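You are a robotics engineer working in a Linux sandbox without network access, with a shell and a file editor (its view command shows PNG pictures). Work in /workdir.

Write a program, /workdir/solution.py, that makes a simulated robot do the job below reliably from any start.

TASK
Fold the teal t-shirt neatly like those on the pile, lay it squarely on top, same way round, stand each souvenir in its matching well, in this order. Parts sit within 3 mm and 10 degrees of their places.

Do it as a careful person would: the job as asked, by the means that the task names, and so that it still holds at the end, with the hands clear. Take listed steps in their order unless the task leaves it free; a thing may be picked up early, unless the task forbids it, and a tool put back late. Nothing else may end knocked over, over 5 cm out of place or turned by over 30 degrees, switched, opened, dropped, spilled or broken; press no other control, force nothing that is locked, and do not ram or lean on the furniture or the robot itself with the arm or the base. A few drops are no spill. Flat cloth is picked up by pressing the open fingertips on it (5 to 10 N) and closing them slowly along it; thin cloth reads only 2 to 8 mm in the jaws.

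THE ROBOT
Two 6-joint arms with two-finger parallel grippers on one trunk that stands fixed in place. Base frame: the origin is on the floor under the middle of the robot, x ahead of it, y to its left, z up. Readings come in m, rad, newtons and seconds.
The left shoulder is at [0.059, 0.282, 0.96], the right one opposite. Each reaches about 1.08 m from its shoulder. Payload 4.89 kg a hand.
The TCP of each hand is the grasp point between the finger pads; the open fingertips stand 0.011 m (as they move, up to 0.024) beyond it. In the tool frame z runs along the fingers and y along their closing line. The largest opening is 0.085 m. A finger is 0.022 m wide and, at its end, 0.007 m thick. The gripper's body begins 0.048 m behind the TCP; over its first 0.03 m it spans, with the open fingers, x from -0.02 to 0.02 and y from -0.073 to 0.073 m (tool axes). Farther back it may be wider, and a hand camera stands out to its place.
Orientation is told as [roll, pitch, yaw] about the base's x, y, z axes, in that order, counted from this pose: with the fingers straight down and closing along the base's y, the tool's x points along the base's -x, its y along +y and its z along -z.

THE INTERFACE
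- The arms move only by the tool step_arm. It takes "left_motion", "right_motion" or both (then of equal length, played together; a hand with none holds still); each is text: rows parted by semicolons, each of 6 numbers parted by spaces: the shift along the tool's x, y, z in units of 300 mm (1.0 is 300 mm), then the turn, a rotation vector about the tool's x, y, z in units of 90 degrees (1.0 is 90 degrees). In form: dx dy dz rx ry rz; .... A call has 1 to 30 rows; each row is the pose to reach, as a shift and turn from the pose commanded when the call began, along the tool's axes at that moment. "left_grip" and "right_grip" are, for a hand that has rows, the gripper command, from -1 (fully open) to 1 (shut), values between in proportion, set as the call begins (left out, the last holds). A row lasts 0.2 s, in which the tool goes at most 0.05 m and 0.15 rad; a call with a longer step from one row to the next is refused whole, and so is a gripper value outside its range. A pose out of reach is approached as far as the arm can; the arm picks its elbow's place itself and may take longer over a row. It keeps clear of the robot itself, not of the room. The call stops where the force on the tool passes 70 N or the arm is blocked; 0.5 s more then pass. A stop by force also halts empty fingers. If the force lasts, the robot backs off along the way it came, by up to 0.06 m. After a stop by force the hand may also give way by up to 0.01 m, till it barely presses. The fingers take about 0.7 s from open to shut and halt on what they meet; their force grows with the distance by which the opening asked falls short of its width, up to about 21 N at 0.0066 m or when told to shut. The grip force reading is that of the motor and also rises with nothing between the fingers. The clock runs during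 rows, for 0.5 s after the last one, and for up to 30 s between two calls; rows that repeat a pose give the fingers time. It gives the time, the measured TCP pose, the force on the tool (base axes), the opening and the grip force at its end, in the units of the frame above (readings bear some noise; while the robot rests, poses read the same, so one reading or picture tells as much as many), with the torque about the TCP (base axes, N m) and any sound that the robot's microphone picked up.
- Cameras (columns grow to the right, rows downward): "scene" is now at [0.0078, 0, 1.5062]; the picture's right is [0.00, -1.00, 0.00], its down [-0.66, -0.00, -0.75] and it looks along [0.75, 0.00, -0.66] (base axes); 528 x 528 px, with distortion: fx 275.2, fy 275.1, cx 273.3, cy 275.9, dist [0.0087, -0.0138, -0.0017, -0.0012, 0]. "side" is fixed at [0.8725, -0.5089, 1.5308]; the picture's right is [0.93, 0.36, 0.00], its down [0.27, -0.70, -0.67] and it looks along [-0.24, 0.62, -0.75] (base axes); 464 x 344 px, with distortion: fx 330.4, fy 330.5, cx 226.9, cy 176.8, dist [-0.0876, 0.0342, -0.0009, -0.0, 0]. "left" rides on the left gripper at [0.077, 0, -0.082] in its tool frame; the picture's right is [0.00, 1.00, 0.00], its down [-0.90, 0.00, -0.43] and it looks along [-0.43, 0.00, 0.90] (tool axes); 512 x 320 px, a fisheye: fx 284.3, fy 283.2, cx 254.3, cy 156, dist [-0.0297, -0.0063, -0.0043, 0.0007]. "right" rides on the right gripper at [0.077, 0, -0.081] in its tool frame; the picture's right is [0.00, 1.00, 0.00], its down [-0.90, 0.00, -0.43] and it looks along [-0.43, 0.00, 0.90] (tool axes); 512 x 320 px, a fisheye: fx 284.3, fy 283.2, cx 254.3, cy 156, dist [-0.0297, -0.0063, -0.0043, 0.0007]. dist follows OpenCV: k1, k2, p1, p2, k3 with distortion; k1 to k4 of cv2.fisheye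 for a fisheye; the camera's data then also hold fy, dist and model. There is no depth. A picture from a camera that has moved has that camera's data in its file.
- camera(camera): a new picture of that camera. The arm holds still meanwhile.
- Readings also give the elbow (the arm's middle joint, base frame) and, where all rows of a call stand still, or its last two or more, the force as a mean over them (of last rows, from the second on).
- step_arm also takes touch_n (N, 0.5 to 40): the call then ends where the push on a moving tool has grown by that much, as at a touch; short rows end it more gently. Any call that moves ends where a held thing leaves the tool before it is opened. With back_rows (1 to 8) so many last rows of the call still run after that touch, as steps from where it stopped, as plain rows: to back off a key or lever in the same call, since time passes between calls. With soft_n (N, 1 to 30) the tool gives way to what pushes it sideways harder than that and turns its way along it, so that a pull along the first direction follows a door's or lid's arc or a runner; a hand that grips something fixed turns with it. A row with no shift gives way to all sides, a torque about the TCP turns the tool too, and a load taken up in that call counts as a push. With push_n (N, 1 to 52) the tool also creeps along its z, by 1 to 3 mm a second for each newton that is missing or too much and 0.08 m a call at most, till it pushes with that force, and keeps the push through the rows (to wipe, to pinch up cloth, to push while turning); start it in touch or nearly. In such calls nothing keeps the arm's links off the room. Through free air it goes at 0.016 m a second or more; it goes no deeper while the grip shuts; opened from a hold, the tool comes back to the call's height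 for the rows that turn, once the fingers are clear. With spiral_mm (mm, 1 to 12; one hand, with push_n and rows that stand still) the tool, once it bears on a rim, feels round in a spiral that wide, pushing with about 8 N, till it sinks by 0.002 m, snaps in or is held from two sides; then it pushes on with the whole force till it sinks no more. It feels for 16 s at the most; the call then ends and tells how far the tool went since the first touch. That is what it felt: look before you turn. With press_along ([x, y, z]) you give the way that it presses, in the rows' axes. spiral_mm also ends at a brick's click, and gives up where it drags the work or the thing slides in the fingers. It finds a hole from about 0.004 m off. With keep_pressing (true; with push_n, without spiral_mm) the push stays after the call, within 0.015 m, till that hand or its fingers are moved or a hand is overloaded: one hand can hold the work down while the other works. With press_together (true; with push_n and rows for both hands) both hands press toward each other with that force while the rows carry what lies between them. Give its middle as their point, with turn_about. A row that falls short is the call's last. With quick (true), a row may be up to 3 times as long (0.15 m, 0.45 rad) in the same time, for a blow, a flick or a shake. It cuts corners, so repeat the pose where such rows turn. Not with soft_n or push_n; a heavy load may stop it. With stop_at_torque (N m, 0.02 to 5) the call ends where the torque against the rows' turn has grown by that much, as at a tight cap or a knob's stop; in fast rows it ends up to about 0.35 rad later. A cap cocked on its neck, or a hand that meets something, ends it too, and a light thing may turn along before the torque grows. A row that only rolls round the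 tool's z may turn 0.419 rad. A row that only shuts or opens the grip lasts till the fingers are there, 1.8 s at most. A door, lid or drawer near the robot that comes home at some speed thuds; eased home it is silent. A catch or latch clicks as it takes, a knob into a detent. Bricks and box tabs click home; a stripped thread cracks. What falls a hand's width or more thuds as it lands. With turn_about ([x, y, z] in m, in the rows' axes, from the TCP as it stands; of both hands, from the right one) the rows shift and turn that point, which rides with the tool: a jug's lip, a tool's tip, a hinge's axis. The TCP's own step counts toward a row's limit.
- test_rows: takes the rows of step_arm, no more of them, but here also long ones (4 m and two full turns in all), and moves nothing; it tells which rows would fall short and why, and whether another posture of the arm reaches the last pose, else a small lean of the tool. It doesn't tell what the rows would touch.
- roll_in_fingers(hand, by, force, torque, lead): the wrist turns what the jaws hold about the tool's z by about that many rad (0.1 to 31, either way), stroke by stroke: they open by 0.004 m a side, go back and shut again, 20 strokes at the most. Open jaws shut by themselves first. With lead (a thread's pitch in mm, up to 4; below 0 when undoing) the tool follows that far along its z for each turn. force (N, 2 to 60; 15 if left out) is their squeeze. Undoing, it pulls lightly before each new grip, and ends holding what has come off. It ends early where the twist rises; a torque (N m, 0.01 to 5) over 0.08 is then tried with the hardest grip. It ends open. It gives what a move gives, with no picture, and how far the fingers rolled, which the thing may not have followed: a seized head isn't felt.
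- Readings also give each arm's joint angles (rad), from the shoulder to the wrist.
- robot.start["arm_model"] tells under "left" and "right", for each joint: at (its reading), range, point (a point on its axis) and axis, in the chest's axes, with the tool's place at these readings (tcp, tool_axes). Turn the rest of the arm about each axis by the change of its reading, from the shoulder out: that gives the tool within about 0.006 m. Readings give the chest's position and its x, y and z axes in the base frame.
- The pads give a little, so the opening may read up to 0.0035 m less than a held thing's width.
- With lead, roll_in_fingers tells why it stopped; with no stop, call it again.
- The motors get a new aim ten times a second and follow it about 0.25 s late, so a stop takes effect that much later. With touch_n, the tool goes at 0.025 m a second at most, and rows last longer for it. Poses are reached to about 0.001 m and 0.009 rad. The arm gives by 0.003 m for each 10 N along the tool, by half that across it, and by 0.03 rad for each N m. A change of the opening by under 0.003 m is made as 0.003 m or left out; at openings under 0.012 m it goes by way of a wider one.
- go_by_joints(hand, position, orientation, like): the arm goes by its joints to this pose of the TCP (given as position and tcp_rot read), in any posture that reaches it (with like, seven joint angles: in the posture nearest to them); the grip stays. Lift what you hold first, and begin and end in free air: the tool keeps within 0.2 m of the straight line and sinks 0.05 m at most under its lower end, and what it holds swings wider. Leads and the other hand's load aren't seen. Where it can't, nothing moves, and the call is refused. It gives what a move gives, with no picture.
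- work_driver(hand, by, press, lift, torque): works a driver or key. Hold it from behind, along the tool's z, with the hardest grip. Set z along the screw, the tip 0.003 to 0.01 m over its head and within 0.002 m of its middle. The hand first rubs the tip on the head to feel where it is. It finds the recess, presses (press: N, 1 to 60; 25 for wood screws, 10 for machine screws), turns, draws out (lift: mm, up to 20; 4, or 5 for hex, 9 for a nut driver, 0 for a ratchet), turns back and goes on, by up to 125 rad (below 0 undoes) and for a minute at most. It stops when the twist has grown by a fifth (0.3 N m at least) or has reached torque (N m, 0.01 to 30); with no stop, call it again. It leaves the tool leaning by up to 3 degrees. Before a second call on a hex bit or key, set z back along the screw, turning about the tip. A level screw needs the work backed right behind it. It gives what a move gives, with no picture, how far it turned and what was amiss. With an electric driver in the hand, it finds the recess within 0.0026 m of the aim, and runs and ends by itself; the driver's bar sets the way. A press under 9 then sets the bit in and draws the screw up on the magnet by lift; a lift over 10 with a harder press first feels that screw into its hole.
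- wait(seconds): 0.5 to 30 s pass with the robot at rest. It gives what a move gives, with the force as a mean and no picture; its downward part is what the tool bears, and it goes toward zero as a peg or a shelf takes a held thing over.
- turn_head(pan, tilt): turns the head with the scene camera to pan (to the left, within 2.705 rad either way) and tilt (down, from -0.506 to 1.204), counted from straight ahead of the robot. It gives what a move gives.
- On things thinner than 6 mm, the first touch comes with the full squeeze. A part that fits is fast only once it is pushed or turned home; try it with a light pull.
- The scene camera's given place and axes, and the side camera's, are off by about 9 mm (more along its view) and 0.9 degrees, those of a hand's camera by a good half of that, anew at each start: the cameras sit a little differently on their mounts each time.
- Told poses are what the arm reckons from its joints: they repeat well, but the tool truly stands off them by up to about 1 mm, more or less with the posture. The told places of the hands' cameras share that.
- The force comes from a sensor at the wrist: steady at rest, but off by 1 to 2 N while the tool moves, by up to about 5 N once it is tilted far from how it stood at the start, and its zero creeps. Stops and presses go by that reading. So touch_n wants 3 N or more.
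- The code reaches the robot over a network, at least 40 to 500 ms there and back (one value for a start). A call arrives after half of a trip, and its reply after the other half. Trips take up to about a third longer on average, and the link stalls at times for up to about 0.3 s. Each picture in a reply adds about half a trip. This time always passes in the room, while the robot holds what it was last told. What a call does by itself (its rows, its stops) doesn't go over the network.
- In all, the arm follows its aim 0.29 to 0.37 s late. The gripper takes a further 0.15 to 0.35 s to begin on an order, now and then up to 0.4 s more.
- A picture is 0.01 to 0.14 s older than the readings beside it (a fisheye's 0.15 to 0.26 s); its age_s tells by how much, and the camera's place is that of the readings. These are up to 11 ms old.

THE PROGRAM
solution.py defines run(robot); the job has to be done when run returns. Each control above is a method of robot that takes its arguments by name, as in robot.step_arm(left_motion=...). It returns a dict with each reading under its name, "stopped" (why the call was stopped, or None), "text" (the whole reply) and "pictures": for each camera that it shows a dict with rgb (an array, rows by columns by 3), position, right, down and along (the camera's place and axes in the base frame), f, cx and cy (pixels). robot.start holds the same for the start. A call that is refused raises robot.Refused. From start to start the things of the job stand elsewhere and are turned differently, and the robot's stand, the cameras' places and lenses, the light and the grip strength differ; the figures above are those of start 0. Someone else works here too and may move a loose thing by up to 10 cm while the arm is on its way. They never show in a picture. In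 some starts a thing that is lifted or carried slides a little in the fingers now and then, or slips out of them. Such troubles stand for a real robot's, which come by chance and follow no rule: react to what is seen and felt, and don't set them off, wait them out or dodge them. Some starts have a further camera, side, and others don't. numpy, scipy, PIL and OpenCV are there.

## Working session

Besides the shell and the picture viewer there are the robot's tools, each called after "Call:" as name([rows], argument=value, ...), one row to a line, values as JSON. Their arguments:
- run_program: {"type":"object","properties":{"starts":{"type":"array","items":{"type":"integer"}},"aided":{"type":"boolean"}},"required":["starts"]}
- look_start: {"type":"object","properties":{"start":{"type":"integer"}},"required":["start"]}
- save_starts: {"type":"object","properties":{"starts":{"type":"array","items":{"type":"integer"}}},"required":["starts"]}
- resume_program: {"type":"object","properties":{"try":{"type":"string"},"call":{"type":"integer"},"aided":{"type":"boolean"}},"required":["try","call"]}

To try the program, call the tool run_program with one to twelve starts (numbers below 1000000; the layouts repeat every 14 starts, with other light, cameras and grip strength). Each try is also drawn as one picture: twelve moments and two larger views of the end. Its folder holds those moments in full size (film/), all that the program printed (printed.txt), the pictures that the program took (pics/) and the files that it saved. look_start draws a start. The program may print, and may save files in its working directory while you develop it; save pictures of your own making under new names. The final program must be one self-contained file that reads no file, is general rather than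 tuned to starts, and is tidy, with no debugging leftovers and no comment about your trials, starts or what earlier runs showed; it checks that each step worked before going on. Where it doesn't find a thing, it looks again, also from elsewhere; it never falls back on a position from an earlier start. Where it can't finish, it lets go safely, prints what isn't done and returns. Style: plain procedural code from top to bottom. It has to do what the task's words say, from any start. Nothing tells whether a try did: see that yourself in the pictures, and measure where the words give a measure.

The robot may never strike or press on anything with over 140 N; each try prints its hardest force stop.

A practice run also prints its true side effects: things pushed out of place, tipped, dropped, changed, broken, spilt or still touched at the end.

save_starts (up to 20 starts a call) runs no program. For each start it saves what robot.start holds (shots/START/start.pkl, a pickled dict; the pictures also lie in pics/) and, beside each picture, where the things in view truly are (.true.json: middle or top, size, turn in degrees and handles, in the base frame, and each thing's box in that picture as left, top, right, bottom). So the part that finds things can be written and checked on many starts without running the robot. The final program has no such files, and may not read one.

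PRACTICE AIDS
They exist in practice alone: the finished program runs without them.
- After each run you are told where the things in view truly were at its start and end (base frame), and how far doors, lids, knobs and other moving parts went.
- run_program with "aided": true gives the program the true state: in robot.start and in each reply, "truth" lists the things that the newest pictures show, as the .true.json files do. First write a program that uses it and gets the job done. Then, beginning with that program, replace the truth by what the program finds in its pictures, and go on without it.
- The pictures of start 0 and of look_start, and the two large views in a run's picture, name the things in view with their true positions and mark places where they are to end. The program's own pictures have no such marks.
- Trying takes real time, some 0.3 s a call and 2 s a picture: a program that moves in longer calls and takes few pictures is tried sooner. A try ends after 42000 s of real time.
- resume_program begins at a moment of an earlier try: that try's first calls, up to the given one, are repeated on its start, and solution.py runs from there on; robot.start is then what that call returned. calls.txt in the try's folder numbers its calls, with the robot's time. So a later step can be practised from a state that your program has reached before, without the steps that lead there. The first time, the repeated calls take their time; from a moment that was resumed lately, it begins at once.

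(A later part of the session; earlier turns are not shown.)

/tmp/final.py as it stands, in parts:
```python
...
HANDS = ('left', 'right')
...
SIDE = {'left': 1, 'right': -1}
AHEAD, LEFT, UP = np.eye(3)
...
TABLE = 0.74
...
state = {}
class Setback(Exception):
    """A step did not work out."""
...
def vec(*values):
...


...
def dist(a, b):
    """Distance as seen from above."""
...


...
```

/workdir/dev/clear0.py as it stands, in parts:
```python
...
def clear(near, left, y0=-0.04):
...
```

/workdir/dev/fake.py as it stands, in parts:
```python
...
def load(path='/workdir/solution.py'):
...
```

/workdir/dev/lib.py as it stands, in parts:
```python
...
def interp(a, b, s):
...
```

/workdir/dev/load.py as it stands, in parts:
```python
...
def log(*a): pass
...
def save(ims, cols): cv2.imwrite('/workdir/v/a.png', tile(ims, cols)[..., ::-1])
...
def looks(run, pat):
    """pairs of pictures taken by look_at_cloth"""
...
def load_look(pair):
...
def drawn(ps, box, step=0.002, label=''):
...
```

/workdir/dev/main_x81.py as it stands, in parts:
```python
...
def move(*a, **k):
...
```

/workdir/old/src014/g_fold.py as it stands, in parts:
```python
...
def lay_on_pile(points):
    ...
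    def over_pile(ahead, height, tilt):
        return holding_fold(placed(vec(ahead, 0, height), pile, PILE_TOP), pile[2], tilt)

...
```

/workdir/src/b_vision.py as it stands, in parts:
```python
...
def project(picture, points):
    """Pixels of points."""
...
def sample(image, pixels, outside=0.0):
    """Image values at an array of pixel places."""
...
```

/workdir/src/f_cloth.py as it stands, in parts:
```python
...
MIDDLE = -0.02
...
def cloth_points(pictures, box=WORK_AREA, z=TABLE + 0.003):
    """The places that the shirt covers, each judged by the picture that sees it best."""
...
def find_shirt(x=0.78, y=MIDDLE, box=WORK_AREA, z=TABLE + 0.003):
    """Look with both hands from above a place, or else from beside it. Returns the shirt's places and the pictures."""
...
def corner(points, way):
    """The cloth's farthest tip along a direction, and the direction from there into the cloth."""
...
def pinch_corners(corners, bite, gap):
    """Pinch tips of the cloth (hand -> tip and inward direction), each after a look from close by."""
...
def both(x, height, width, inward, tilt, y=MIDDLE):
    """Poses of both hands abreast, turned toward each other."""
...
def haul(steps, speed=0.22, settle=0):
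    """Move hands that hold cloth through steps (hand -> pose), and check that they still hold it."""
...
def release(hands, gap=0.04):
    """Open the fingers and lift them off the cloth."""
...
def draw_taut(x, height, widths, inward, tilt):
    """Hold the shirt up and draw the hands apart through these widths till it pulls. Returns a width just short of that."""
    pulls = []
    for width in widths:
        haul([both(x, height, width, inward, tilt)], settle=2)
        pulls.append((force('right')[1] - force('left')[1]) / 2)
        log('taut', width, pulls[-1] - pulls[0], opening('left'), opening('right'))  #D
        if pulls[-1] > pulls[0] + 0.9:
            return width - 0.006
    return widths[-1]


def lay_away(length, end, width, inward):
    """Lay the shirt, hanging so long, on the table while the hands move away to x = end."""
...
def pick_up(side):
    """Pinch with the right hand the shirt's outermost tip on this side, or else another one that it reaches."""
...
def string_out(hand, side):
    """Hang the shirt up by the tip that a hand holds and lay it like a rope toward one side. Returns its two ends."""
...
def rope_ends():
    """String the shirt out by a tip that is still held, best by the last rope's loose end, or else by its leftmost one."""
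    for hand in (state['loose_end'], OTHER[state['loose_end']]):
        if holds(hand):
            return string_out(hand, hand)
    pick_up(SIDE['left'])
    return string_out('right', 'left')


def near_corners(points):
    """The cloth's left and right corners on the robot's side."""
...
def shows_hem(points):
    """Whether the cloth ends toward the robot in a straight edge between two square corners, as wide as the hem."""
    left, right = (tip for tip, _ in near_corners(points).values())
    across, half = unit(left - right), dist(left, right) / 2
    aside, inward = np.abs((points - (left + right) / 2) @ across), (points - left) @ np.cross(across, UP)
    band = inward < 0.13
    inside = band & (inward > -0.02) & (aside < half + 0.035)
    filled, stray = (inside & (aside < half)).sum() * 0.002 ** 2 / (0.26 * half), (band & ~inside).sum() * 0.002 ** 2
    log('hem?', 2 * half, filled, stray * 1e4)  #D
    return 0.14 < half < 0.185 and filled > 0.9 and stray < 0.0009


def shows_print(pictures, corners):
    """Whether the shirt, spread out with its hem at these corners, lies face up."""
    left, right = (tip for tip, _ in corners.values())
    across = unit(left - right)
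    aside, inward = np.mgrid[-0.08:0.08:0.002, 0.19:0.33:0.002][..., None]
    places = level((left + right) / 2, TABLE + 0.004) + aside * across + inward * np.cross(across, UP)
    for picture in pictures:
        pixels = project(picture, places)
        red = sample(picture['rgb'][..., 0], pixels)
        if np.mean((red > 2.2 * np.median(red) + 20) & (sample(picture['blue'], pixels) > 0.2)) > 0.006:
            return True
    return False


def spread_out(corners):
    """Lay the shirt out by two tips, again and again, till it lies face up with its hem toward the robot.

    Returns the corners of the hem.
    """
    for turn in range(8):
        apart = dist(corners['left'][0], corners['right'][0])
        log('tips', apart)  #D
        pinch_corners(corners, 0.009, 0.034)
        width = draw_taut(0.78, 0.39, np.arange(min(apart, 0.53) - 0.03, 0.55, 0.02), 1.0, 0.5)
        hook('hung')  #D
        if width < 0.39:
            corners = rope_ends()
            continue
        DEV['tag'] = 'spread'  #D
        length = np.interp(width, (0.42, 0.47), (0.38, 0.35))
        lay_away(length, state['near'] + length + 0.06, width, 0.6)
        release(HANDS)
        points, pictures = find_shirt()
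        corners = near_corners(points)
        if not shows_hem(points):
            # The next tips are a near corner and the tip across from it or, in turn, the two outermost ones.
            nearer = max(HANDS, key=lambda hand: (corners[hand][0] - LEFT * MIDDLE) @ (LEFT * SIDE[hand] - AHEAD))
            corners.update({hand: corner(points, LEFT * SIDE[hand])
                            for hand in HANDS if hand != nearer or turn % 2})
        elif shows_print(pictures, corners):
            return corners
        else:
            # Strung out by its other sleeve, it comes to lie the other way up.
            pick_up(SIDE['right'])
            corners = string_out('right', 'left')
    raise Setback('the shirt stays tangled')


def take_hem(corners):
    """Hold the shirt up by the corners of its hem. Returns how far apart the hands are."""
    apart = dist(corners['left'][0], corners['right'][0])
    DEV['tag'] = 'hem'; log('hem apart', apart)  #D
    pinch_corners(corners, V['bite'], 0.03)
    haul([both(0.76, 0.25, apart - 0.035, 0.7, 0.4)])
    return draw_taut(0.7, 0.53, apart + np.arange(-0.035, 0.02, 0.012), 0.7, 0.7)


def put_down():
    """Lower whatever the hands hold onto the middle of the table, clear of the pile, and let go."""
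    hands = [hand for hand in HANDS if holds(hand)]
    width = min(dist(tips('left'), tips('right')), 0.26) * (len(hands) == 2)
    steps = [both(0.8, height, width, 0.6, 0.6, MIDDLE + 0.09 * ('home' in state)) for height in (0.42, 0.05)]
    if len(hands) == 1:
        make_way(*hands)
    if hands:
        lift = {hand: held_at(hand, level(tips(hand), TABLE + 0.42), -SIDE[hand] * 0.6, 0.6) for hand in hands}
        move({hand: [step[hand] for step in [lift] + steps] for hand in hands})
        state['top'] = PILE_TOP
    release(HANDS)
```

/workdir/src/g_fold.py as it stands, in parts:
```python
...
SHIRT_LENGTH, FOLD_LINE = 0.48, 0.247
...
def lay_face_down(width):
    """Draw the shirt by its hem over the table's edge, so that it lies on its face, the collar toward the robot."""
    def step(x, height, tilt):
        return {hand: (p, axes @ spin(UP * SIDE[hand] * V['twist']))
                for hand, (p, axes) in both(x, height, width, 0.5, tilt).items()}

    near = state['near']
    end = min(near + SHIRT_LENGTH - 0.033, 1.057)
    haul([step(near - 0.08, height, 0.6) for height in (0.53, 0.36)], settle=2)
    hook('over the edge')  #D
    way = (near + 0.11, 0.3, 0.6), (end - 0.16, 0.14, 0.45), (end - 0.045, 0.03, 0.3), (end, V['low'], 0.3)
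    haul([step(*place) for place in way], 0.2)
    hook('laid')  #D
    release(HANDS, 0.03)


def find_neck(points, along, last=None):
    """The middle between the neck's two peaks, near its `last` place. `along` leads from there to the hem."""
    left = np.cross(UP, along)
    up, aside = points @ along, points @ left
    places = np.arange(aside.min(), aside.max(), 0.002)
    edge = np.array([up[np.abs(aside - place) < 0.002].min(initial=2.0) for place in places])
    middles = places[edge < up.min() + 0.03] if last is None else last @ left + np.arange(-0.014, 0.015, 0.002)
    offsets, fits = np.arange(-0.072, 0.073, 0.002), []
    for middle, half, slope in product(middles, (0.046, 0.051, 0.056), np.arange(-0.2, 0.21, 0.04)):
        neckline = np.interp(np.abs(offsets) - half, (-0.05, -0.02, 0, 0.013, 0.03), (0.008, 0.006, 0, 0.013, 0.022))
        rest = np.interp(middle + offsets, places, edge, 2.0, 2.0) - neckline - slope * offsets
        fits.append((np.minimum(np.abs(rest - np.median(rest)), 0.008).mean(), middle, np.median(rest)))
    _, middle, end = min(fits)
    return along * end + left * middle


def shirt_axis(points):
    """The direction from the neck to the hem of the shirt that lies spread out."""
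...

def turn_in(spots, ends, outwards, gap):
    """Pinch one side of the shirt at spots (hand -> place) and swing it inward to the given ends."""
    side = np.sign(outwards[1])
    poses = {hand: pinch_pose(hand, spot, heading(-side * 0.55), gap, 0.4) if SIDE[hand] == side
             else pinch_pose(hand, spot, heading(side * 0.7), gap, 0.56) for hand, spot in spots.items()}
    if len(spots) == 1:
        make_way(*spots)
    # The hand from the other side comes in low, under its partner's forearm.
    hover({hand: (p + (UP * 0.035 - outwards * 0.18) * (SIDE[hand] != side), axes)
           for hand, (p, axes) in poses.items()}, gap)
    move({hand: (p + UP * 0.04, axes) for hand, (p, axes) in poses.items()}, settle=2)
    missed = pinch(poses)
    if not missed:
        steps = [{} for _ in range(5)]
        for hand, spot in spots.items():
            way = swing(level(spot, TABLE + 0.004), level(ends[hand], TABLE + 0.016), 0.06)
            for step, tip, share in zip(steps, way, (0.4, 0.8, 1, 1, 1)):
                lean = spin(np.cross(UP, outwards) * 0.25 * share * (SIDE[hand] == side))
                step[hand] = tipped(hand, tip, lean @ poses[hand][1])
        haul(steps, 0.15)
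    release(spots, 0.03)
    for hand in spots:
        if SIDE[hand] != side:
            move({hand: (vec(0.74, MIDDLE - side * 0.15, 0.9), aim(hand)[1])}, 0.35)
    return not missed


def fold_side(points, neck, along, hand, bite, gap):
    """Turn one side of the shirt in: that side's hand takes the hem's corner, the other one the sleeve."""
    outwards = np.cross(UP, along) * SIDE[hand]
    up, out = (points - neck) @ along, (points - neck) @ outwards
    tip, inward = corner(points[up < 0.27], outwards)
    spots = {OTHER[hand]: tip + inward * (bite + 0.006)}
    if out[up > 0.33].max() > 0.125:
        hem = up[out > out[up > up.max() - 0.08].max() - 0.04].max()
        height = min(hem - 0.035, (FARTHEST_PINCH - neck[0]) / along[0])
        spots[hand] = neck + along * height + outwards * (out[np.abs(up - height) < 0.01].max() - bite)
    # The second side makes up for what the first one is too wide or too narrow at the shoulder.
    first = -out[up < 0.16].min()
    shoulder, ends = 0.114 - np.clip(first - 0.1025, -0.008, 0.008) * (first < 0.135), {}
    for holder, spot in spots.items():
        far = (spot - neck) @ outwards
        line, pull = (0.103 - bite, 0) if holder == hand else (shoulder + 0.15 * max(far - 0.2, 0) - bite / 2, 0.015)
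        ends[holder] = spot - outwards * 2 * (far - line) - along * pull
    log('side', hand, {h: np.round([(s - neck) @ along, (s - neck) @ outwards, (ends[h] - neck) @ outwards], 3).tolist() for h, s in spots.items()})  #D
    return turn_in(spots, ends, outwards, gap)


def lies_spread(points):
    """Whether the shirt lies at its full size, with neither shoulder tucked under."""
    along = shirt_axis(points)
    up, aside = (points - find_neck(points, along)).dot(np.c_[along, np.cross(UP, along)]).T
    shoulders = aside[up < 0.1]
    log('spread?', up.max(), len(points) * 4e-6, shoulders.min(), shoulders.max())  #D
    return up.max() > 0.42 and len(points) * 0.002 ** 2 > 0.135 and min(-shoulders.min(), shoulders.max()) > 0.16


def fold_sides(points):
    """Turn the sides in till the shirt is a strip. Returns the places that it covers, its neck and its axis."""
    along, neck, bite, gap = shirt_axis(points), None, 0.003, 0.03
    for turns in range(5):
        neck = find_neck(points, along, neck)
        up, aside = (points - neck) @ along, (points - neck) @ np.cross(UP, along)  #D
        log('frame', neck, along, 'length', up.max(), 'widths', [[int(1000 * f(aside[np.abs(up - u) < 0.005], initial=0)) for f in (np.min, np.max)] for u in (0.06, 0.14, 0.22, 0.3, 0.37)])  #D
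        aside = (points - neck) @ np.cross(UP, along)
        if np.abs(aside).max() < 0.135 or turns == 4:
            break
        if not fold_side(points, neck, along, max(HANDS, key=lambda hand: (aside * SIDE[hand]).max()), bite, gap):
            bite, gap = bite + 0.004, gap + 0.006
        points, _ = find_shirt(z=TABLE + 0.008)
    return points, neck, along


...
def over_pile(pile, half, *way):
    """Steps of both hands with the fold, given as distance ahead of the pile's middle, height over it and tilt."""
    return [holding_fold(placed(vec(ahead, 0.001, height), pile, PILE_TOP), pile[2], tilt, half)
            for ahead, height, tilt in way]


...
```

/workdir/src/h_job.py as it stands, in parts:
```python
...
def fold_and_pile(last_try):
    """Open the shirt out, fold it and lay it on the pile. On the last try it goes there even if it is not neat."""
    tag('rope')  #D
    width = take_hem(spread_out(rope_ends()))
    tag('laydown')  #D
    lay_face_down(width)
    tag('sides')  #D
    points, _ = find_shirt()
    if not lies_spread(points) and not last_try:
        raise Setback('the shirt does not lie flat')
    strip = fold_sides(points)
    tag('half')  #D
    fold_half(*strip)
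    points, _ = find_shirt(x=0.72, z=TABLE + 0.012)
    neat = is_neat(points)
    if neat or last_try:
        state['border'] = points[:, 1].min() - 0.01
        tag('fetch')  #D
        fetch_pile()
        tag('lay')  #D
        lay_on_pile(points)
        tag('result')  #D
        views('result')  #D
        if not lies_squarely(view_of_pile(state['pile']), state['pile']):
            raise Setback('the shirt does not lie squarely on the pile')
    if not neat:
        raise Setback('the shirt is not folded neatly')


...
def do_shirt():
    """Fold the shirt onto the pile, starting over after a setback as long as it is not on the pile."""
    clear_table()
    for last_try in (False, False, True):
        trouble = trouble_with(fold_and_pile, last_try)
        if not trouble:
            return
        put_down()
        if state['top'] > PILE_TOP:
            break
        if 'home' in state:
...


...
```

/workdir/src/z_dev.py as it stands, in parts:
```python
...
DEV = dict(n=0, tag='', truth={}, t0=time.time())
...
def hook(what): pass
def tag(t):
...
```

```bash
cd /workdir && cat src/d_carry.py | sed -n 1,300p
```

```text
# ---------------------------------------------------------------- finding and moving rigid things

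VIEWPOINTS = [(0.68, 0.22), (0.68, 0.0), (0.86, 0.3), (0.84, 0.05), (0.66, 0.42), (0.68, -0.22), (0.84, -0.2),
              (0.8, 0.5)]


def make_way(hand):
    """Send the other hand to its rest."""
    other = OTHER[hand]
    if np.linalg.norm(aim(other)[0] - rest_pose(other)[0]) > 0.05:
        travel({other: rest_pose(other)}, 0.9)


def view_from(x, y):
    """A picture of the table from a hand above this place."""
    hand = 'left' if y > -0.1 else 'right'
    make_way(hand)
    spot = vec(x, y, 1.0)
    yaw = 0.5 * outward(hand, spot)
    travel({hand: (spot, down(yaw, max(least_tilt(hand, spot, yaw) or 0, 0.05)))}, 0.9, {hand: WIDE}, settle=2)
    return photo(hand)


def looking_at(hand, point, height, yaw=None, aside=0.3):
    """The steepest pose from which a hand's camera, so high over a point, sees it clear of the fingers."""
    yaw = outward(hand, point) if yaw is None else yaw
    for lean in np.arange(0.2, 1.2, 0.05):
        axes = down(yaw, lean - aside)
        pose = point + (UP - heading(yaw) * np.tan(lean)) * height - axes @ vec(0.077, 0, -0.082), axes
        if reachable(hand, *pose):
            break
    return pose


def survey(names):
    """Look from one place after another till the named souvenirs, or the stand, have been seen."""
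    missing = list(names)
    for x, y in VIEWPOINTS:
        picture = view_from(x, y)
        for name in list(missing):
            found = find_stand(picture) if name == 'stand' else find_souvenir(picture, name)
            if found is not None:
                state[name] = found
                missing.remove(name)
                compare(name)  #D
        if not missing:
            return
    raise Setback('cannot find the ' + ' and the '.join(missing))


def hand_hull(gap):
    """Points on the fingers, the gripper's body and its camera, in tool axes."""
    sections = ((tip_depth(gap), 0.0075, 0.011), (0.005, 0.009, 0.011), (-0.012, 0.014, 0.011), (-0.025, 0.03, 0.015),
                (-0.045, 0.04, 0.02))
    fingers = [(x * half, s * (gap / 2 + y * out), z) for z, out, half in sections
               for s in (-1, 1) for x in (-1, 0, 1) for y in (0, 0.5, 1)]
    body = [(x, y, -0.06) for x in (-0.035, 0, 0.035) for y in (-0.04, 0, 0.04)]
    camera = [(x, y, z) for x, z in ((0.059, -0.07), (0.095, -0.088), (0.082, -0.117), (0.077, -0.079))
              for y in (-0.02, 0, 0.02)]
    return np.array(fingers + body + camera)


def obstacles(skip):
    """What stands on the table, as rows of x, y, yaw, half length, half width and top."""
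    rows = [(*state['stand'], STAND_SIZE[0] / 2, STAND_SIZE[1] / 2, STAND_TOP)] if skip != 'stand' else []
    for name in SOUVENIRS:
        if name != skip:
            shape = resting(name, state[name]['rest'])[0]
            low, high = shape.min(axis=0), shape.max(axis=0)
            middle = placed((low + high) / 2, state[name]['where'], 0)
            rows.append((*middle[:2], state[name]['where'][2], *(high - low)[:2] / 2, state[name]['floor'] + high[2]))
    return np.array(rows + [(x, y, 0, 0.008, 0.008, TABLE + 0.022) for x, y in state['heap']])


def room(points, boxes):
    """How far the points stay clear of the boxes and of the table."""
    x, y = points[:, :1] - boxes[:, 0], points[:, 1:2] - boxes[:, 1]
    cos, sin = np.cos(boxes[:, 2]), np.sin(boxes[:, 2])
    beside = np.maximum(np.abs(x * cos + y * sin) - boxes[:, 3], np.abs(y * cos - x * sin) - boxes[:, 4])
    return min(np.maximum(beside, 2.5 * (points[:, 2:] - boxes[:, 5])).min(), 2.5 * (points[:, 2].min() - TABLE))


def middle_of(name, spot):
    """The middle of a souvenir at a spot."""
    origin, axes = frame_of(name, spot)
    return origin + axes @ np.mean(SOUVENIRS[name]['shape'], axis=0)


def carried(pose, before, after):
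    """Where a pose gets to when it rides with a frame from `before` to `after`."""
    turn = after[1] @ before[1].T
    return after[0] + turn @ (pose[0] - before[0]), turn @ pose[1]


def grasps(name):
    """Tool poses and widths that take a souvenir between level fingers, the most upright first."""
    part, (origin, axes) = SOUVENIRS[name], frame_of(name, state[name])
    widths = part['widths']
    middle = origin + axes[:, 2] * (part['grip'] + 0.008)
    lowest = state[name]['floor'] + (part['grip'] if state[name]['rest'] is UPRIGHT else 0.003)
    tilts = 0, 0.15, -0.15, 0.3, -0.3, 0.45, -0.45, 0.6, -0.6, 0.72, -0.72, 0.8, -0.85, -1.0
    # At the end of the reach the fingertips go only as far as the middle.
    for tilt, bite in [(tilt, 0.008) for tilt in tilts] + [(0.85, 0), (-0.85, 0)]:
        for k in range(0, 24, 6 if len(widths) == 2 else 1):
            closing, width = axes @ heading(k * np.pi / 12), widths[k // 6 % len(widths)]
            if abs(closing[2]) < 0.05:
                tool = down(bearing(closing) - np.pi / 2, tilt)
                tip = middle + tool[:, 2] * bite
                tip[2] = max(tip[2], lowest + 0.011 * abs(np.sin(tilt)))
                yield tips_at(tip, tool, width), width


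def backed(pose, length=0.065):
    """The pose drawn back along the fingers."""
    return pose[0] - pose[1][:, 2] * length, pose[1]


def serves(hand, pose, rise):
    """Whether a hand reaches a pose and so far above it, clear of the table and of the other arm at rest."""
    p, axes = pose
    return (SIDE[hand] * p[1] > -0.2 and axes[2, 2] < -0.55
            and reachable(hand, p, axes) and reachable(hand, p + UP * rise, axes))


def plan_carry(name, spots):
    """The roomiest and most upright way to take a souvenir to one of the spots (best first), or None."""
    boxes, here, best = obstacles(name), frame_of(name, state[name]), None
    for pick, width in grasps(name):
        tilt = np.arccos(np.clip(-pick[1][2, 2], -1, 1))
        if best and best['score'] > 1.2 - tilt:
            break
        able = [hand for hand in HANDS if serves(hand, pick, 0.03)]
        gap = max(width, 0.028 * (name == 'pawn')) + 0.014
        clear = room(pick[0] + hand_hull(gap) @ pick[1].T, boxes) if able else -1
        for rank, spot in enumerate(spots if clear > -0.012 else []):
            put = carried(pick, here, frame_of(name, spot))
            for hand in able:
                if serves(hand, put, 0.06):
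                    least = min(clear, room(put[0] + hand_hull(width + 0.008) @ put[1].T, boxes), 0.006)
                    rolls = abs(posture(hand, *pick)[3]) + abs(posture(hand, *put)[3])
                    score = 240 * least - tilt - 0.05 * rolls - 0.02 * rank
                    if least > (0.0005 if 'well' in spot else -0.012) and (not best or score > best['score']):
                        best = dict(score=score, hand=hand, pick=pick, put=put, width=width, gap=gap, spot=spot)
            if best and best['spot'] is spot and best['pick'] is pick:
                break
    return best


def free_spots(name, xs, ys, nearest, rest=UPRIGHT, yaws=None):
    """Places on the table with room for a souvenir and the fingers, nearest to a point first."""
    boxes = obstacles(name)
    places = [vec(x, y, TABLE + 0.05) for x in xs for y in ys]
    boxes[:, 5] = 2.0
    places = sorted((p for p in places if room(p[None], boxes) > 0.042), key=lambda p: dist(p, nearest))[:10]
    return [dict(where=vec(p[0], p[1], yaw), rest=rest, floor=TABLE) for p in places
            for yaw in ([state[name]['where'][2]] if yaws is None else yaws)]


def middle_ground():
    """The xs and ys of places on the table that both hands reach well."""
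    return np.arange(state['near'] + 0.065, 0.86, 0.025), np.arange(-0.08, 0.36, 0.025)


def plan_step(name, spots):
    """A carry to the spots, or else one that stands the souvenir up or brings it where both hands reach."""
    now = state[name]
    # Far away it takes the better placed hand, and is seen too flatly for a grasp that is true enough for its well.
    direct = now['rest'] is UPRIGHT and now['floor'] == TABLE and now['where'][0] < 0.96
    plan = plan_carry(name, spots) if direct else None
    middle, turns = middle_ground(), np.arange(8) * np.pi / 4
    if now['rest'] is not UPRIGHT:
        # One that stands on its head is turned over in two steps, by way of its side.
        rest = UPRIGHT if now['rest'][2, 2] > -0.9 else spin(SOUVENIRS[name]['falls'][0])
        plan = plan_carry(name, free_spots(name, *middle, (0.75, 0.15), rest, turns))
    if plan is None:
        # A toppled one is laid with its foot away from the robot, so that tilted fingers can stand it up.
        foot = bearing(-now['rest'][:, 2]) if now['rest'] is not UPRIGHT else None
        yaws = now['where'][2] + vec(0.7, -0.7, 0) if foot is None else -foot + vec(0, -0.5, 0.5, -1.2, 1.2)
        plan = plan_carry(name, free_spots(name, *middle, (0.75, 0.05), now['rest'], yaws))
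    if plan is None:
        raise Setback('cannot reach the ' + name)
    return plan


def holding(hand, width):
    """Whether the fingers have closed on something of this width."""
    return abs(opening(hand) - width) < 0.0045


def confirmed(name, before, found):
    """The better of two sightings of a souvenir, its yaw counted as in the first; or None if they disagree."""
    if found is None:
        return None
    worse = found['misfit'] > 0.0012 > before['misfit'] or before['rest'] is not UPRIGHT
    if worse and dist(middle_of(name, found), middle_of(name, before)) < 0.012:
        return before
    if len(SOUVENIRS[name]['widths']) == 1 and abs(found['rest'][2, 2]) > 0.9:
        found['where'][2] = before['where'][2]
    elif found['rest'] is UPRIGHT:
        period = np.pi if name == 'house' else np.pi / 2
        found['where'][2] = before['where'][2] + wrap(found['where'][2] - before['where'][2], period)
    first, second = frame_of(name, before), frame_of(name, found)
    agree = np.linalg.norm(second[0] - first[0]) < 0.012 and angle_between(second[1], first[1]) < 0.35
    return found if agree else None


def take(name, plan):
    """Look at a souvenir from close by and grasp it. Returns the tool's pose, or None if that has to be redone."""
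    def approach():
        make_way(hand)
        travel({hand: backed(plan['pick'])}, 0.84, {hand: plan['gap']}, settle=2)

    hand, before = plan['hand'], state[name]
    approach()
    found = confirmed(name, before, find_souvenir(photo(hand), name))
    if found is None:
        # It has been moved, or this view is a poor one: a look from above decides.
        log('doubt', name)  #D
        look_from_above(name)
        found = confirmed(name, before, state[name])
        if found is None or dist(state[name]['where'], before['where']) > 0.006:
            return None
        approach()
    state[name] = found
    compare(name)  #D
    pick = carried(plan['pick'], frame_of(name, before), frame_of(name, found))
    move({hand: backed(pick, 0.04)}, 0.12)
    if move({hand: pick}, 0.025, touch_n=8):
        grip({hand: 0.0})
        log('took', name, opening(hand), force(hand))  #D
        if holding(hand, plan['width']):
            return pick
    else:
        state['hemmed_in'].add(name)
    let_go(hand, plan['gap'])
    return None


def let_go(hand, gap):
    """Open the fingers and draw them back."""
    grip({hand: gap}, 2)
    move({hand: backed(aim(hand))}, 0.2, settle=2)


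def bring(hand, name, put, above=0.0):
    """Carry what the hand holds to above a pose, clear of all that stands along the way. Tells if it still holds it."""
    boxes, start, width = obstacles(name), aim(hand), opening(hand)
    way = np.linspace(start[0], put[0], 20)
    passed = [box[5] for box in boxes if min(dist(p, box) for p in way) < 0.06 + np.hypot(box[3], box[4])]
    height = max(passed + [TABLE]) + 0.015 + max(start[0][2] - state[name]['floor'], 0.04)
    travel({hand: raised(hand, put, max(height, put[0][2] + above))}, height, speed=0.22, settle=2)
    return opening(hand) > width - 0.004


def set_down(hand, put):
    """Lower what the hand holds till it bears on something. Returns how far above the pose that was."""
    move({hand: (put[0] + UP * 0.012, put[1])}, 0.12)
    move({hand: (put[0] - UP * 0.005, put[1])}, 0.025, touch_n=4)
    return measured(hand)[0][2] - put[0][2]


def look_at_stand(hand, well=None):
    """Measure the stand anew from where the hand is. Tells whether it was seen, with the named well."""
    picture = photo(hand)
    where, wells = fit_stand(picture, state['stand'])
    log('stand wells', wells)  #D
    if not (well in wells if well else len(wells) >= max(3 - len(state['seated']), 1)):
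        where = find_stand(picture)
    if where is not None:
        where[2] = state['stand'][2] + wrap(where[2] - state['stand'][2])
        state['stand'] = where
        compare('stand')  #D
    for name in state['seated']:
        state[name]['where'] = well_of(name)
    return where is not None


def insert(hand, name, put):
    """Lower a held souvenir into its well, feeling round for the well if it bears on the rim."""
    for _ in range(3):
        before = level(state['stand'], 0), spin(UP * state['stand'][2])
        if not look_at_stand(hand, name):
            return False
        after = level(state['stand'], 0), spin(UP * state['stand'][2])
        put = carried(put, before, after)
        if dist(before[0], after[0]) < 0.01 or not reachable(hand, *put):
            break
        travel({hand: raised(hand, put, aim(hand)[0][2])}, aim(hand)[0][2], speed=0.2, settle=2)
    if not reachable(hand, *put):
        return False
    move({hand: (put[0] + UP * 0.045, put[1])}, 0.15)
    above = set_down(hand, put)
    log('insert', name, 'above', above, force(hand)); inspect(hand, name)  #D
    if name == 'pawn':
        # Held by its head, it would swivel if it were dragged, so it is lifted for each try.
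        for way in np.radians([0, 180, 60, 240, 120, 300]):
            if above > 0.003:
                above = set_down(hand, (put[0] + put[1] @ heading(way) * [0.002, 0.002, 0], put[1]))
                log('tap', way, above); inspect(hand, name)  #D
```

```bash
cd /workdir && cat > dev/t75.py <<'E'
"""recovery looks"""
exec(open('/workdir/dev/load.py').read())
ims=[]; box=(0.55,1.1,-0.36,0.34)
for s in (78,79,80,82,83,84,85,87,88,89):
    run='034_start%d'%s; t0=[float(l[1:].split('|')[0]) for l in open('/workdir/runs/%s/log.txt'%run) if 'FORCED' in l][0]
    ls=[l for l in looks(run,'.') if pickle.load(open(l[0],'rb'))['state']['t']>t0][:7]
    row=[drawn(load_look(l),box,0.0029) for l in ls]
    ims+=row+[np.zeros_like(row[0])]*(7-len(row))
save(ims,7)
E
python3 dev/t75.py
```

```text
(no output)
```

View /workdir/v/a.png

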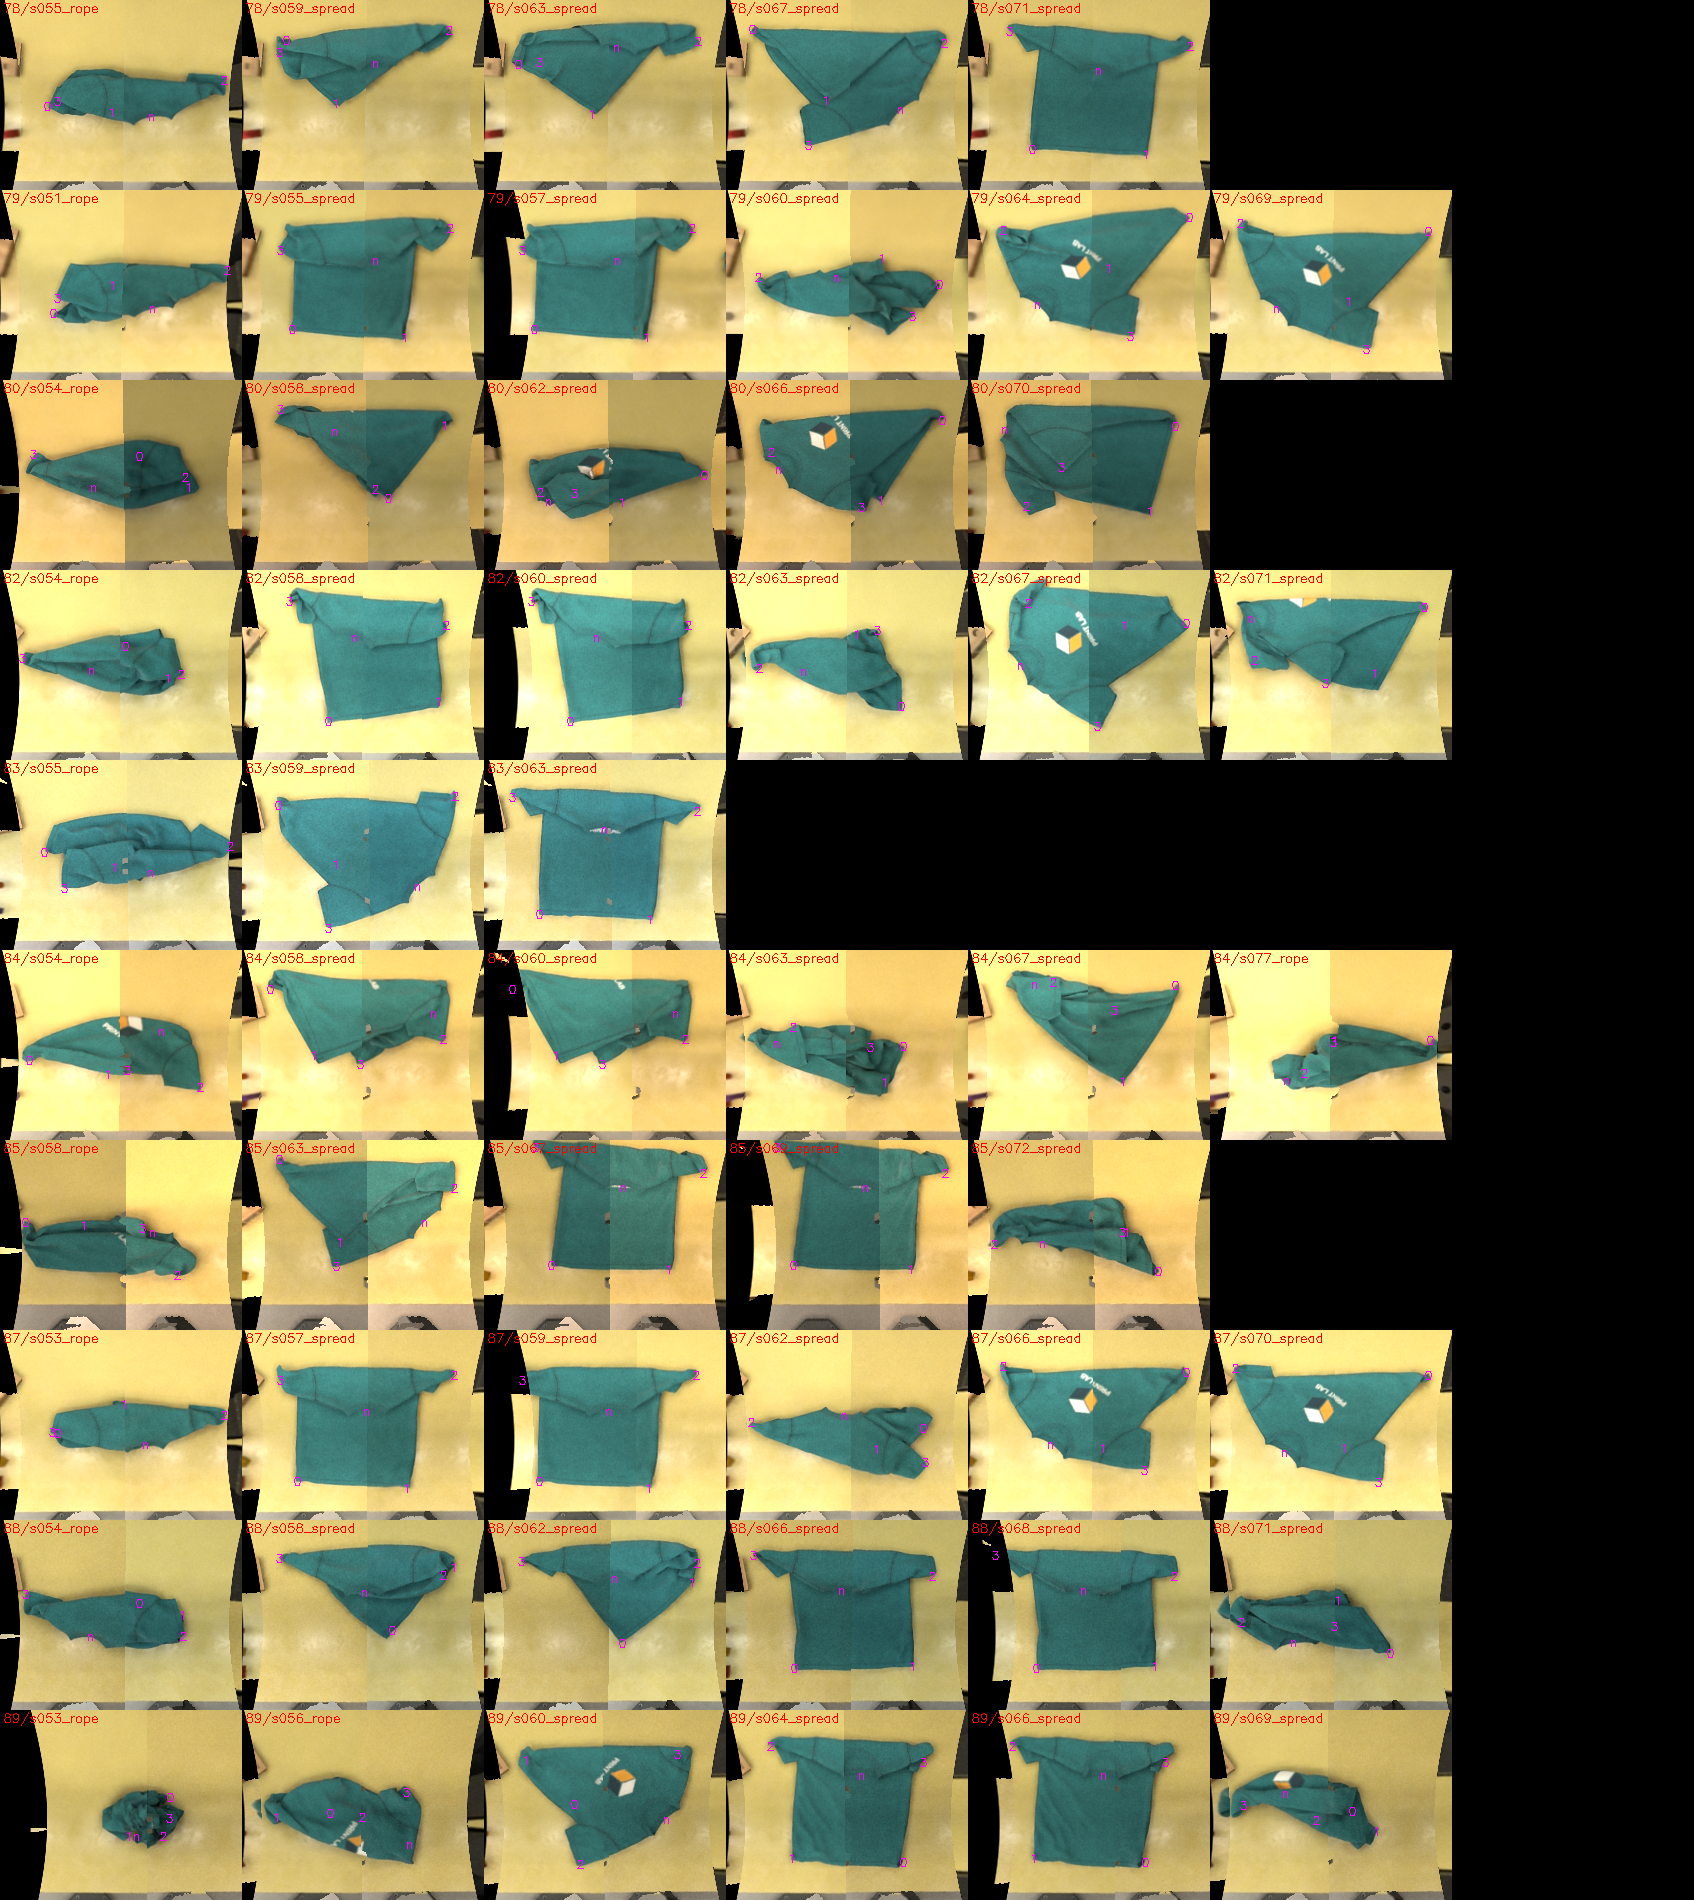

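```bash
cd /workdir && python3 - <<'E'
def sub(f, a, b):
    s=open(f).read(); assert s.count(a)==1,(f,a,s.count(a)); open(f,'w').write(s.replace(a,b))
def between(f, a, b, new):
    s=open(f).read(); i=s.index(a); j=s.index(b,i); open(f,'w').write(s[:i]+new+s[j:])
f='src/f_cloth.py'
sub(f,'''    """Hold the shirt up and draw the hands apart through these widths till it pulls. Returns a width just short of that."""''',
      '''    """Hold the shirt up and draw the hands apart till it pulls. Returns a width just short of that."""''')
sub(f,"pulls[0] + 0.9","pulls[0] + 1.2")
sub(f,'''    """String the shirt out by a tip that is still held, best by the last rope's loose end, or else by its leftmost one."""''',
      '''    """String the shirt out by a tip that is still held, best the last rope's loose end, or else by its leftmost one."""''')
sub(f,"0.14 < half < 0.185","0.14 < half < 0.18")
between(f,"def shows_print(","def take_hem(",'''def spread_out(corners):
    """Lay the shirt out by two tips, again and again, till its hem lies toward the robot. Returns the hem's corners."""
    for _ in range(5):
        apart = dist(corners['left'][0], corners['right'][0])
        log('tips', apart)  #D
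        pinch_corners(corners, 0.009, 0.034)
        width = draw_taut(0.78, 0.39, np.arange(min(apart, 0.53) - 0.03, 0.55, 0.02), 1.0, 0.5)
        hook('hung')  #D
        if width < 0.39:
            corners = rope_ends()
            continue
        DEV['tag'] = 'spread'  #D
        length = np.interp(width, (0.42, 0.47), (0.38, 0.35))
        lay_away(length, state['near'] + length + 0.06, width, 0.6)
        release(HANDS)
        points, _ = find_shirt()
        corners = near_corners(points)
        if shows_hem(points):
            return corners
        # The next tips are the corner that stands out most toward the robot and the tip across from it.
        across = min(HANDS, key=lambda hand: (corners[hand][0] - LEFT * MIDDLE) @ (LEFT * SIDE[hand] - AHEAD))
        corners[across] = corner(points, LEFT * SIDE[across])
    raise Setback('the shirt stays tangled')


''')
sub(f,"V['bite']","0.002")
f='src/g_fold.py'
between(f,"    def step(x, height, tilt):","def find_neck(",'''    near = state['near']
    end = min(near + SHIRT_LENGTH - 0.033, 1.057)
    haul([both(near - 0.08, height, width, 0.5, 0.6) for height in (0.53, 0.36)], settle=2)
    way = (near + 0.11, 0.3, 0.6), (end - 0.16, 0.14, 0.45), (end - 0.045, 0.03, 0.3), (end, 0.013, 0.3)
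    haul([both(x, height, width, 0.5, tilt) for x, height, tilt in way], 0.2)
    release(HANDS, 0.03)


''')
between(f,"def lies_spread(","def fold_sides(","")
sub(f,"def turn_in(",'''def shows_print(pictures, points):
    """Whether the print is seen on the shirt that lies spread out."""
    places = points[np.linalg.norm(points - points.mean(axis=0), axis=1) < 0.12] + UP * (TABLE + 0.004)
    for picture in pictures:
        pixels = project(picture, places)
        red = sample(picture['rgb'][..., 0], pixels)
        log('print?', np.mean((red > 2.2 * np.median(red) + 20) & (sample(picture['blue'], pixels) > 0.2)))  #D
        if np.mean((red > 2.2 * np.median(red) + 20) & (sample(picture['blue'], pixels) > 0.2)) > 0.008:
            return True
    return False


def lies_spread(points, least_hem):
    """Whether the shirt lies at its full size, with neither shoulder tucked under and no slack in its hem."""
    along = shirt_axis(points)
    up, aside = (points - find_neck(points, along)).dot(np.c_[along, np.cross(UP, along)]).T
    shoulders, length = aside[up < 0.1], np.percentile(up, 99.5)
    hem = np.ptp(aside[np.abs(up - length + 0.03) < 0.005])
    log('spread?', length, len(points) * 4e-6, shoulders.min(), shoulders.max(), hem)  #D
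    return (length > 0.42 and len(points) * 0.002 ** 2 > 0.135 and hem > least_hem
            and min(-shoulders.min(), shoulders.max()) > 0.16)


def lay_flat():
    """Open the shirt out and lay it on its face, over again till it lies smooth. Returns the places that it covers."""
    corners = rope_ends()
    for least_hem in (0.316, 0.313, 0.305, 0.29):
        width = take_hem(spread_out(corners))
        tag('laydown')  #D
        lay_face_down(width)
        tag('sides')  #D
        points, pictures = find_shirt()
        if shows_print(pictures, points):
            # Strung out by its other sleeve, it comes to lie the other way up.
            pick_up(SIDE['right'])
            corners = string_out('right', 'left')
        elif lies_spread(points, least_hem):
            return points
        else:
            corners = {hand: corner(points, LEFT * SIDE[hand]) for hand in HANDS}
    raise Setback('the shirt does not lie flat')


def turn_in(''')
sub(f,"        haul(steps, 0.15)\n    release(spots, 0.03)","        move({hand: [step[hand] for step in steps] for hand in spots}, 0.15)\n    release(spots, 0.03)")
sub(f,"0.114 - np.clip(first - 0.1025, -0.008, 0.008)","0.111 - np.clip(first - 0.1, -0.008, 0.008)")
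sub(f,"vec(ahead, 0.001, height)","vec(ahead, 0, height)")
f='src/h_job.py'
between(f,"    width = take_hem(spread_out(rope_ends()))","    tag('half')","    strip = fold_sides(lay_flat())\n")
sub(f,"(False, False, True)","(False, False, False, True)")
sub(f,"        put_down()\n        if state['top']","        if last_try or 'home' in state:\n            put_down()\n        if state['top']")
E
sed -n 45,115p src/e_pile.py; sed -n 25,75p src/h_job.py
cat > dev/t76.py <<'E'
exec(open('/workdir/dev/load.py').read())
got=[]
def log(*a): got.append(a)
neg=[];pos=[]
for r in ('025','026','030','032','034'):
  for d in sorted(glob.glob('/workdir/runs/%s_*'%r)):
    run=os.path.basename(d); ls=looks(run,'sides')
    for l in ls[:1+(r=='034')]:
        ps=load_look(l); pts=cloth_points(ps); got.clear(); a=shows_print(ps,pts); b=lies_spread(pts,0.316); neg.append(max(g[1] for g in got[:-1]))
        if a or not b or r=='034': print(run,a,b,np.round(got[-1][1:],3))
    for l in looks(run,'spread')[:1]:
        ps=load_look(l); pts=cloth_points(ps); got.clear(); shows_print(ps,pts); pos.append(max(g[1] for g in got))
print(np.sort(neg)[-8:],np.sort(pos).round(3))
E
python3 dev/t76.py; grep -h -A1 "closed" runs/034*/log.txt | grep lifted | grep -c ": 0.0[,}]\|: 0.000"
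```

```text
            if where is None:
                break
            state['pile'] = where
            compare('pile')  #D
            if whole and dist(where, place) < 0.07:
                return where
            place = where
    raise Setback('cannot find the pile')


def plan_shove(goal, face):
    """A push on one side of the pile along an arc toward the goal: the pile's way, the tool's and the opening; or None.

    Two fingertips bear on the lowest shirt, off the middle by as much as the arc's slant and turn ask for.
    For more reach they come closer together and the tool leans over sideways.
    """
    here, half = state['pile'], FOLDED[face % 2] / 2 - 0.011
    turn, facing = wrap(goal[2] - here[2]), here[2] + face * np.pi / 2
    off = wrap(bearing(goal - here) - facing - turn / 2)
    slant = np.clip(off, -0.45, 0.45)
    length = max(dist(here, goal) * np.cos(off - slant) / np.sinc(turn / 2 / np.pi), 0.2 * abs(turn), 0.005)
    aside = -half * np.tan(slant) - 0.0077 * turn / length
    legs = [(heading(facing + slant + turn * (k + 0.5) / 6) * length + UP * turn) / 6 for k in range(6)]
    way = np.cumsum([here] + legs, axis=0)
    stances = (WIDE, 0), (0.06, 0.07), (0.04, 0.13), (0.025, 0.22), (0.014, 0.35)
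    for (gap, roll), side, lean, flip in product(stances, (1, -1), (0.35, 0.25, 0.15), (0, np.pi)):
        poses, offset = [], np.clip(aside, gap / 2 - 0.098, 0.098 - gap / 2)
        for k, back in [(0, 0.03)] + [(k, 0) for k in range(7)]:
            ahead = heading(facing + turn * k / 6)
            tip = (level(way[k], TABLE + 0.0025 + 0.011 * np.sin(lean) + roll * (gap / 2 + 0.007))
                   - ahead * (half + back + 0.011) + np.cross(UP, ahead) * offset)
            axes = spin(ahead * roll * side) @ down(bearing(ahead) + flip, lean * np.cos(flip))
            poses.append(tips_at(tip, axes, gap))
        if (all(reachable('right', *pose, 0.808) for pose in poses)
                and np.ptp([posture('right', *pose)[3] for pose in poses]) < 3):
            return way, poses, gap
    return None


def shove_pile(goals):
    """Push the pile toward the easiest of these (x, y, yaw) and measure it again."""
    here, plans = state['pile'], []
    for (rank, goal), face in product(enumerate(goals), range(4)):
        plan = plan_shove(goal, face) if (goal - here) @ heading(goal[2] + face * np.pi / 2) > -0.01 else None
        if plan and dist(plan[0][-1], goal) < 0.75 * dist(here, goal) + 0.2 * abs(wrap(goal[2] - here[2])):
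            plans.append((dist(plan[0][-1], goal) - 0.2 * plan[2] + 0.0005 * rank, len(plans), plan))
    if not plans:
        raise Setback('cannot reach the pile')
    make_way('right')
    way, poses, gap = min(plans)[2]
    steps = 6 if gap > 0.05 else sum(dist(here, place) < 0.09 for place in way[:-1])
    log('shove', here, 'end', way[-1], 'gap', gap, 'steps', steps)  #D
    p, axes = poses[0]
    travel({'right': tipped('right', p + axes[:, 2] * tip_depth(0) + UP * 0.09, axes)}, 0.87, {'right': gap})
    if move({'right': poses[0]}, 0.05, touch_n=10) and move({'right': poses[1:steps + 2]}, 0.1, 0.4):
        state['pile'] = way[steps]
    log('shoved', force('right'))  #D
    move({'right': (aim('right')[0] + unit(poses[steps][0] - poses[steps + 1][0]) * 0.02, aim('right')[1])})
    move({'right': tipped('right', tips('right') + UP * 0.09, aim('right')[1])})
    look_at_pile()
    log('shove error', state['pile'] - way[steps], [(t['centre'], t['yaw']) for t in DEV['last'] if 'folded' in t['name']])  #D


def return_pile():
    """Push the pile back to where it was."""
    look_at_pile()
    for _ in range(7):
        if dist(state['pile'], state['home']) < 0.02 and abs(wrap(state['pile'][2] - state['home'][2])) < 0.17:
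            return
        shove_pile([state['home']])
    raise Setback('the pile is not back in its place')
    state['heap'] = []


def fold_and_pile(last_try):
    """Open the shirt out, fold it and lay it on the pile. On the last try it goes there even if it is not neat."""
    tag('rope')  #D
    strip = fold_sides(lay_flat())
    tag('half')  #D
    fold_half(*strip)
    points, _ = find_shirt(x=0.72, z=TABLE + 0.012)
    neat = is_neat(points)
    if neat or last_try:
        state['border'] = points[:, 1].min() - 0.01
        tag('fetch')  #D
        fetch_pile()
        tag('lay')  #D
        lay_on_pile(points)
        tag('result')  #D
        views('result')  #D
        if not lies_squarely(view_of_pile(state['pile']), state['pile']):
            raise Setback('the shirt does not lie squarely on the pile')
    if not neat:
        raise Setback('the shirt is not folded neatly')


def trouble_with(step, *arguments):
    """Do a step. Returns why it failed, or None."""
    try:
        step(*arguments)
    except (Setback, state['robot'].Refused) as trouble:
        log('TROUBLE', traceback.format_exc()); print(DEV['tag'], trouble); views('trouble')  #D
        return str(trouble)
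    except (ValueError, IndexError):
        log('TROUBLE', traceback.format_exc()); print(DEV['tag'], 'value error'); views('trouble')  #D
        return 'what the cameras show cannot be measured'
    return None


def do_shirt():
    """Fold the shirt onto the pile, starting over after a setback as long as it is not on the pile."""
    clear_table()
    for last_try in (False, False, False, True):
        trouble = trouble_with(fold_and_pile, last_try)
        if not trouble:
            return
        if last_try or 'home' in state:
            put_down()
        if state['top'] > PILE_TOP:
            break
        if 'home' in state:
            return_pile()
025_start49 False False [ 0.465  0.152 -0.21   0.202  0.314]
025_start51 False False [ 0.463  0.155 -0.227  0.2    0.31 ]
030_start68 False False [ 0.461  0.153 -0.224  0.203  0.305]
032_start83 False False [ 0.461  0.152 -0.21   0.212  0.31 ]
032_start84 False False [ 0.451  0.146 -0.214  0.204  0.308]
032_start85 False False [ 0.454  0.139 -0.186  0.206  0.284]
034_start78 False True [ 0.461  0.155 -0.216  0.206  0.323]
034_start78 False False [ 0.464  0.156 -0.226  0.204  0.312]
034_start79 False True [ 0.461  0.158 -0.218  0.216  0.328]
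034_start79 False True [ 0.456  0.155 -0.224  0.218  0.32 ]
034_start80 False True [ 0.464  0.157 -0.214  0.202  0.318]
034_start80 False True [ 0.458  0.157 -0.218  0.206  0.334]
034_start81 False True [ 0.462  0.164 -0.244  0.211  0.344]
034_start81 False True [ 0.464  0.156 -0.22   0.211  0.321]
034_start82 False False [ 0.464  0.156 -0.218  0.203  0.315]
034_start82 False True [ 0.461  0.153 -0.222  0.202  0.32 ]
034_start83 False True [ 0.481  0.168 -0.238  0.21   0.33 ]
034_start83 False True [ 0.46   0.158 -0.23   0.217  0.341]
034_start84 False True [ 0.471  0.163 -0.244  0.205  0.318]
034_start85 False True [ 0.46   0.161 -0.222  0.219  0.343]
034_start86 False True [ 0.467  0.155 -0.2    0.217  0.316]
034_start86 False True [ 0.463  0.155 -0.218  0.213  0.327]
034_start87 False True [ 0.48   0.165 -0.226  0.205  0.33 ]
034_start87 False True [ 0.465  0.161 -0.23   0.21   0.347]
034_start88 False True [ 0.459  0.157 -0.216  0.205  0.333]
034_start88 False True [ 0.457  0.156 -0.222  0.208  0.332]
034_start89 False True [ 0.484  0.166 -0.216  0.21   0.332]
034_start89 False True [ 0.46   0.156 -0.216  0.208  0.329]
[0.0002 0.0002 0.0003 0.0004 0.0004 0.001  0.0011 0.0021] [0.011 0.012 0.012 0.013 0.013 0.013 0.014 0.014 0.014 0.015 0.015 0.015 0.015 0.015 0.016 0.016 0.016 0.016 0.016 0.016 0.017 0.017 0.017 0.017 0.017 0.017 0.018 0.018
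 0.018 0.018 0.018 0.018 0.018 0.019 0.019 0.019 0.019 0.019 0.02  0.021 0.021 0.023 0.023 0.023 0.023 0.023 0.024 0.024 0.025 0.025 0.025 0.025 0.025 0.026 0.026 0.034]
3
```

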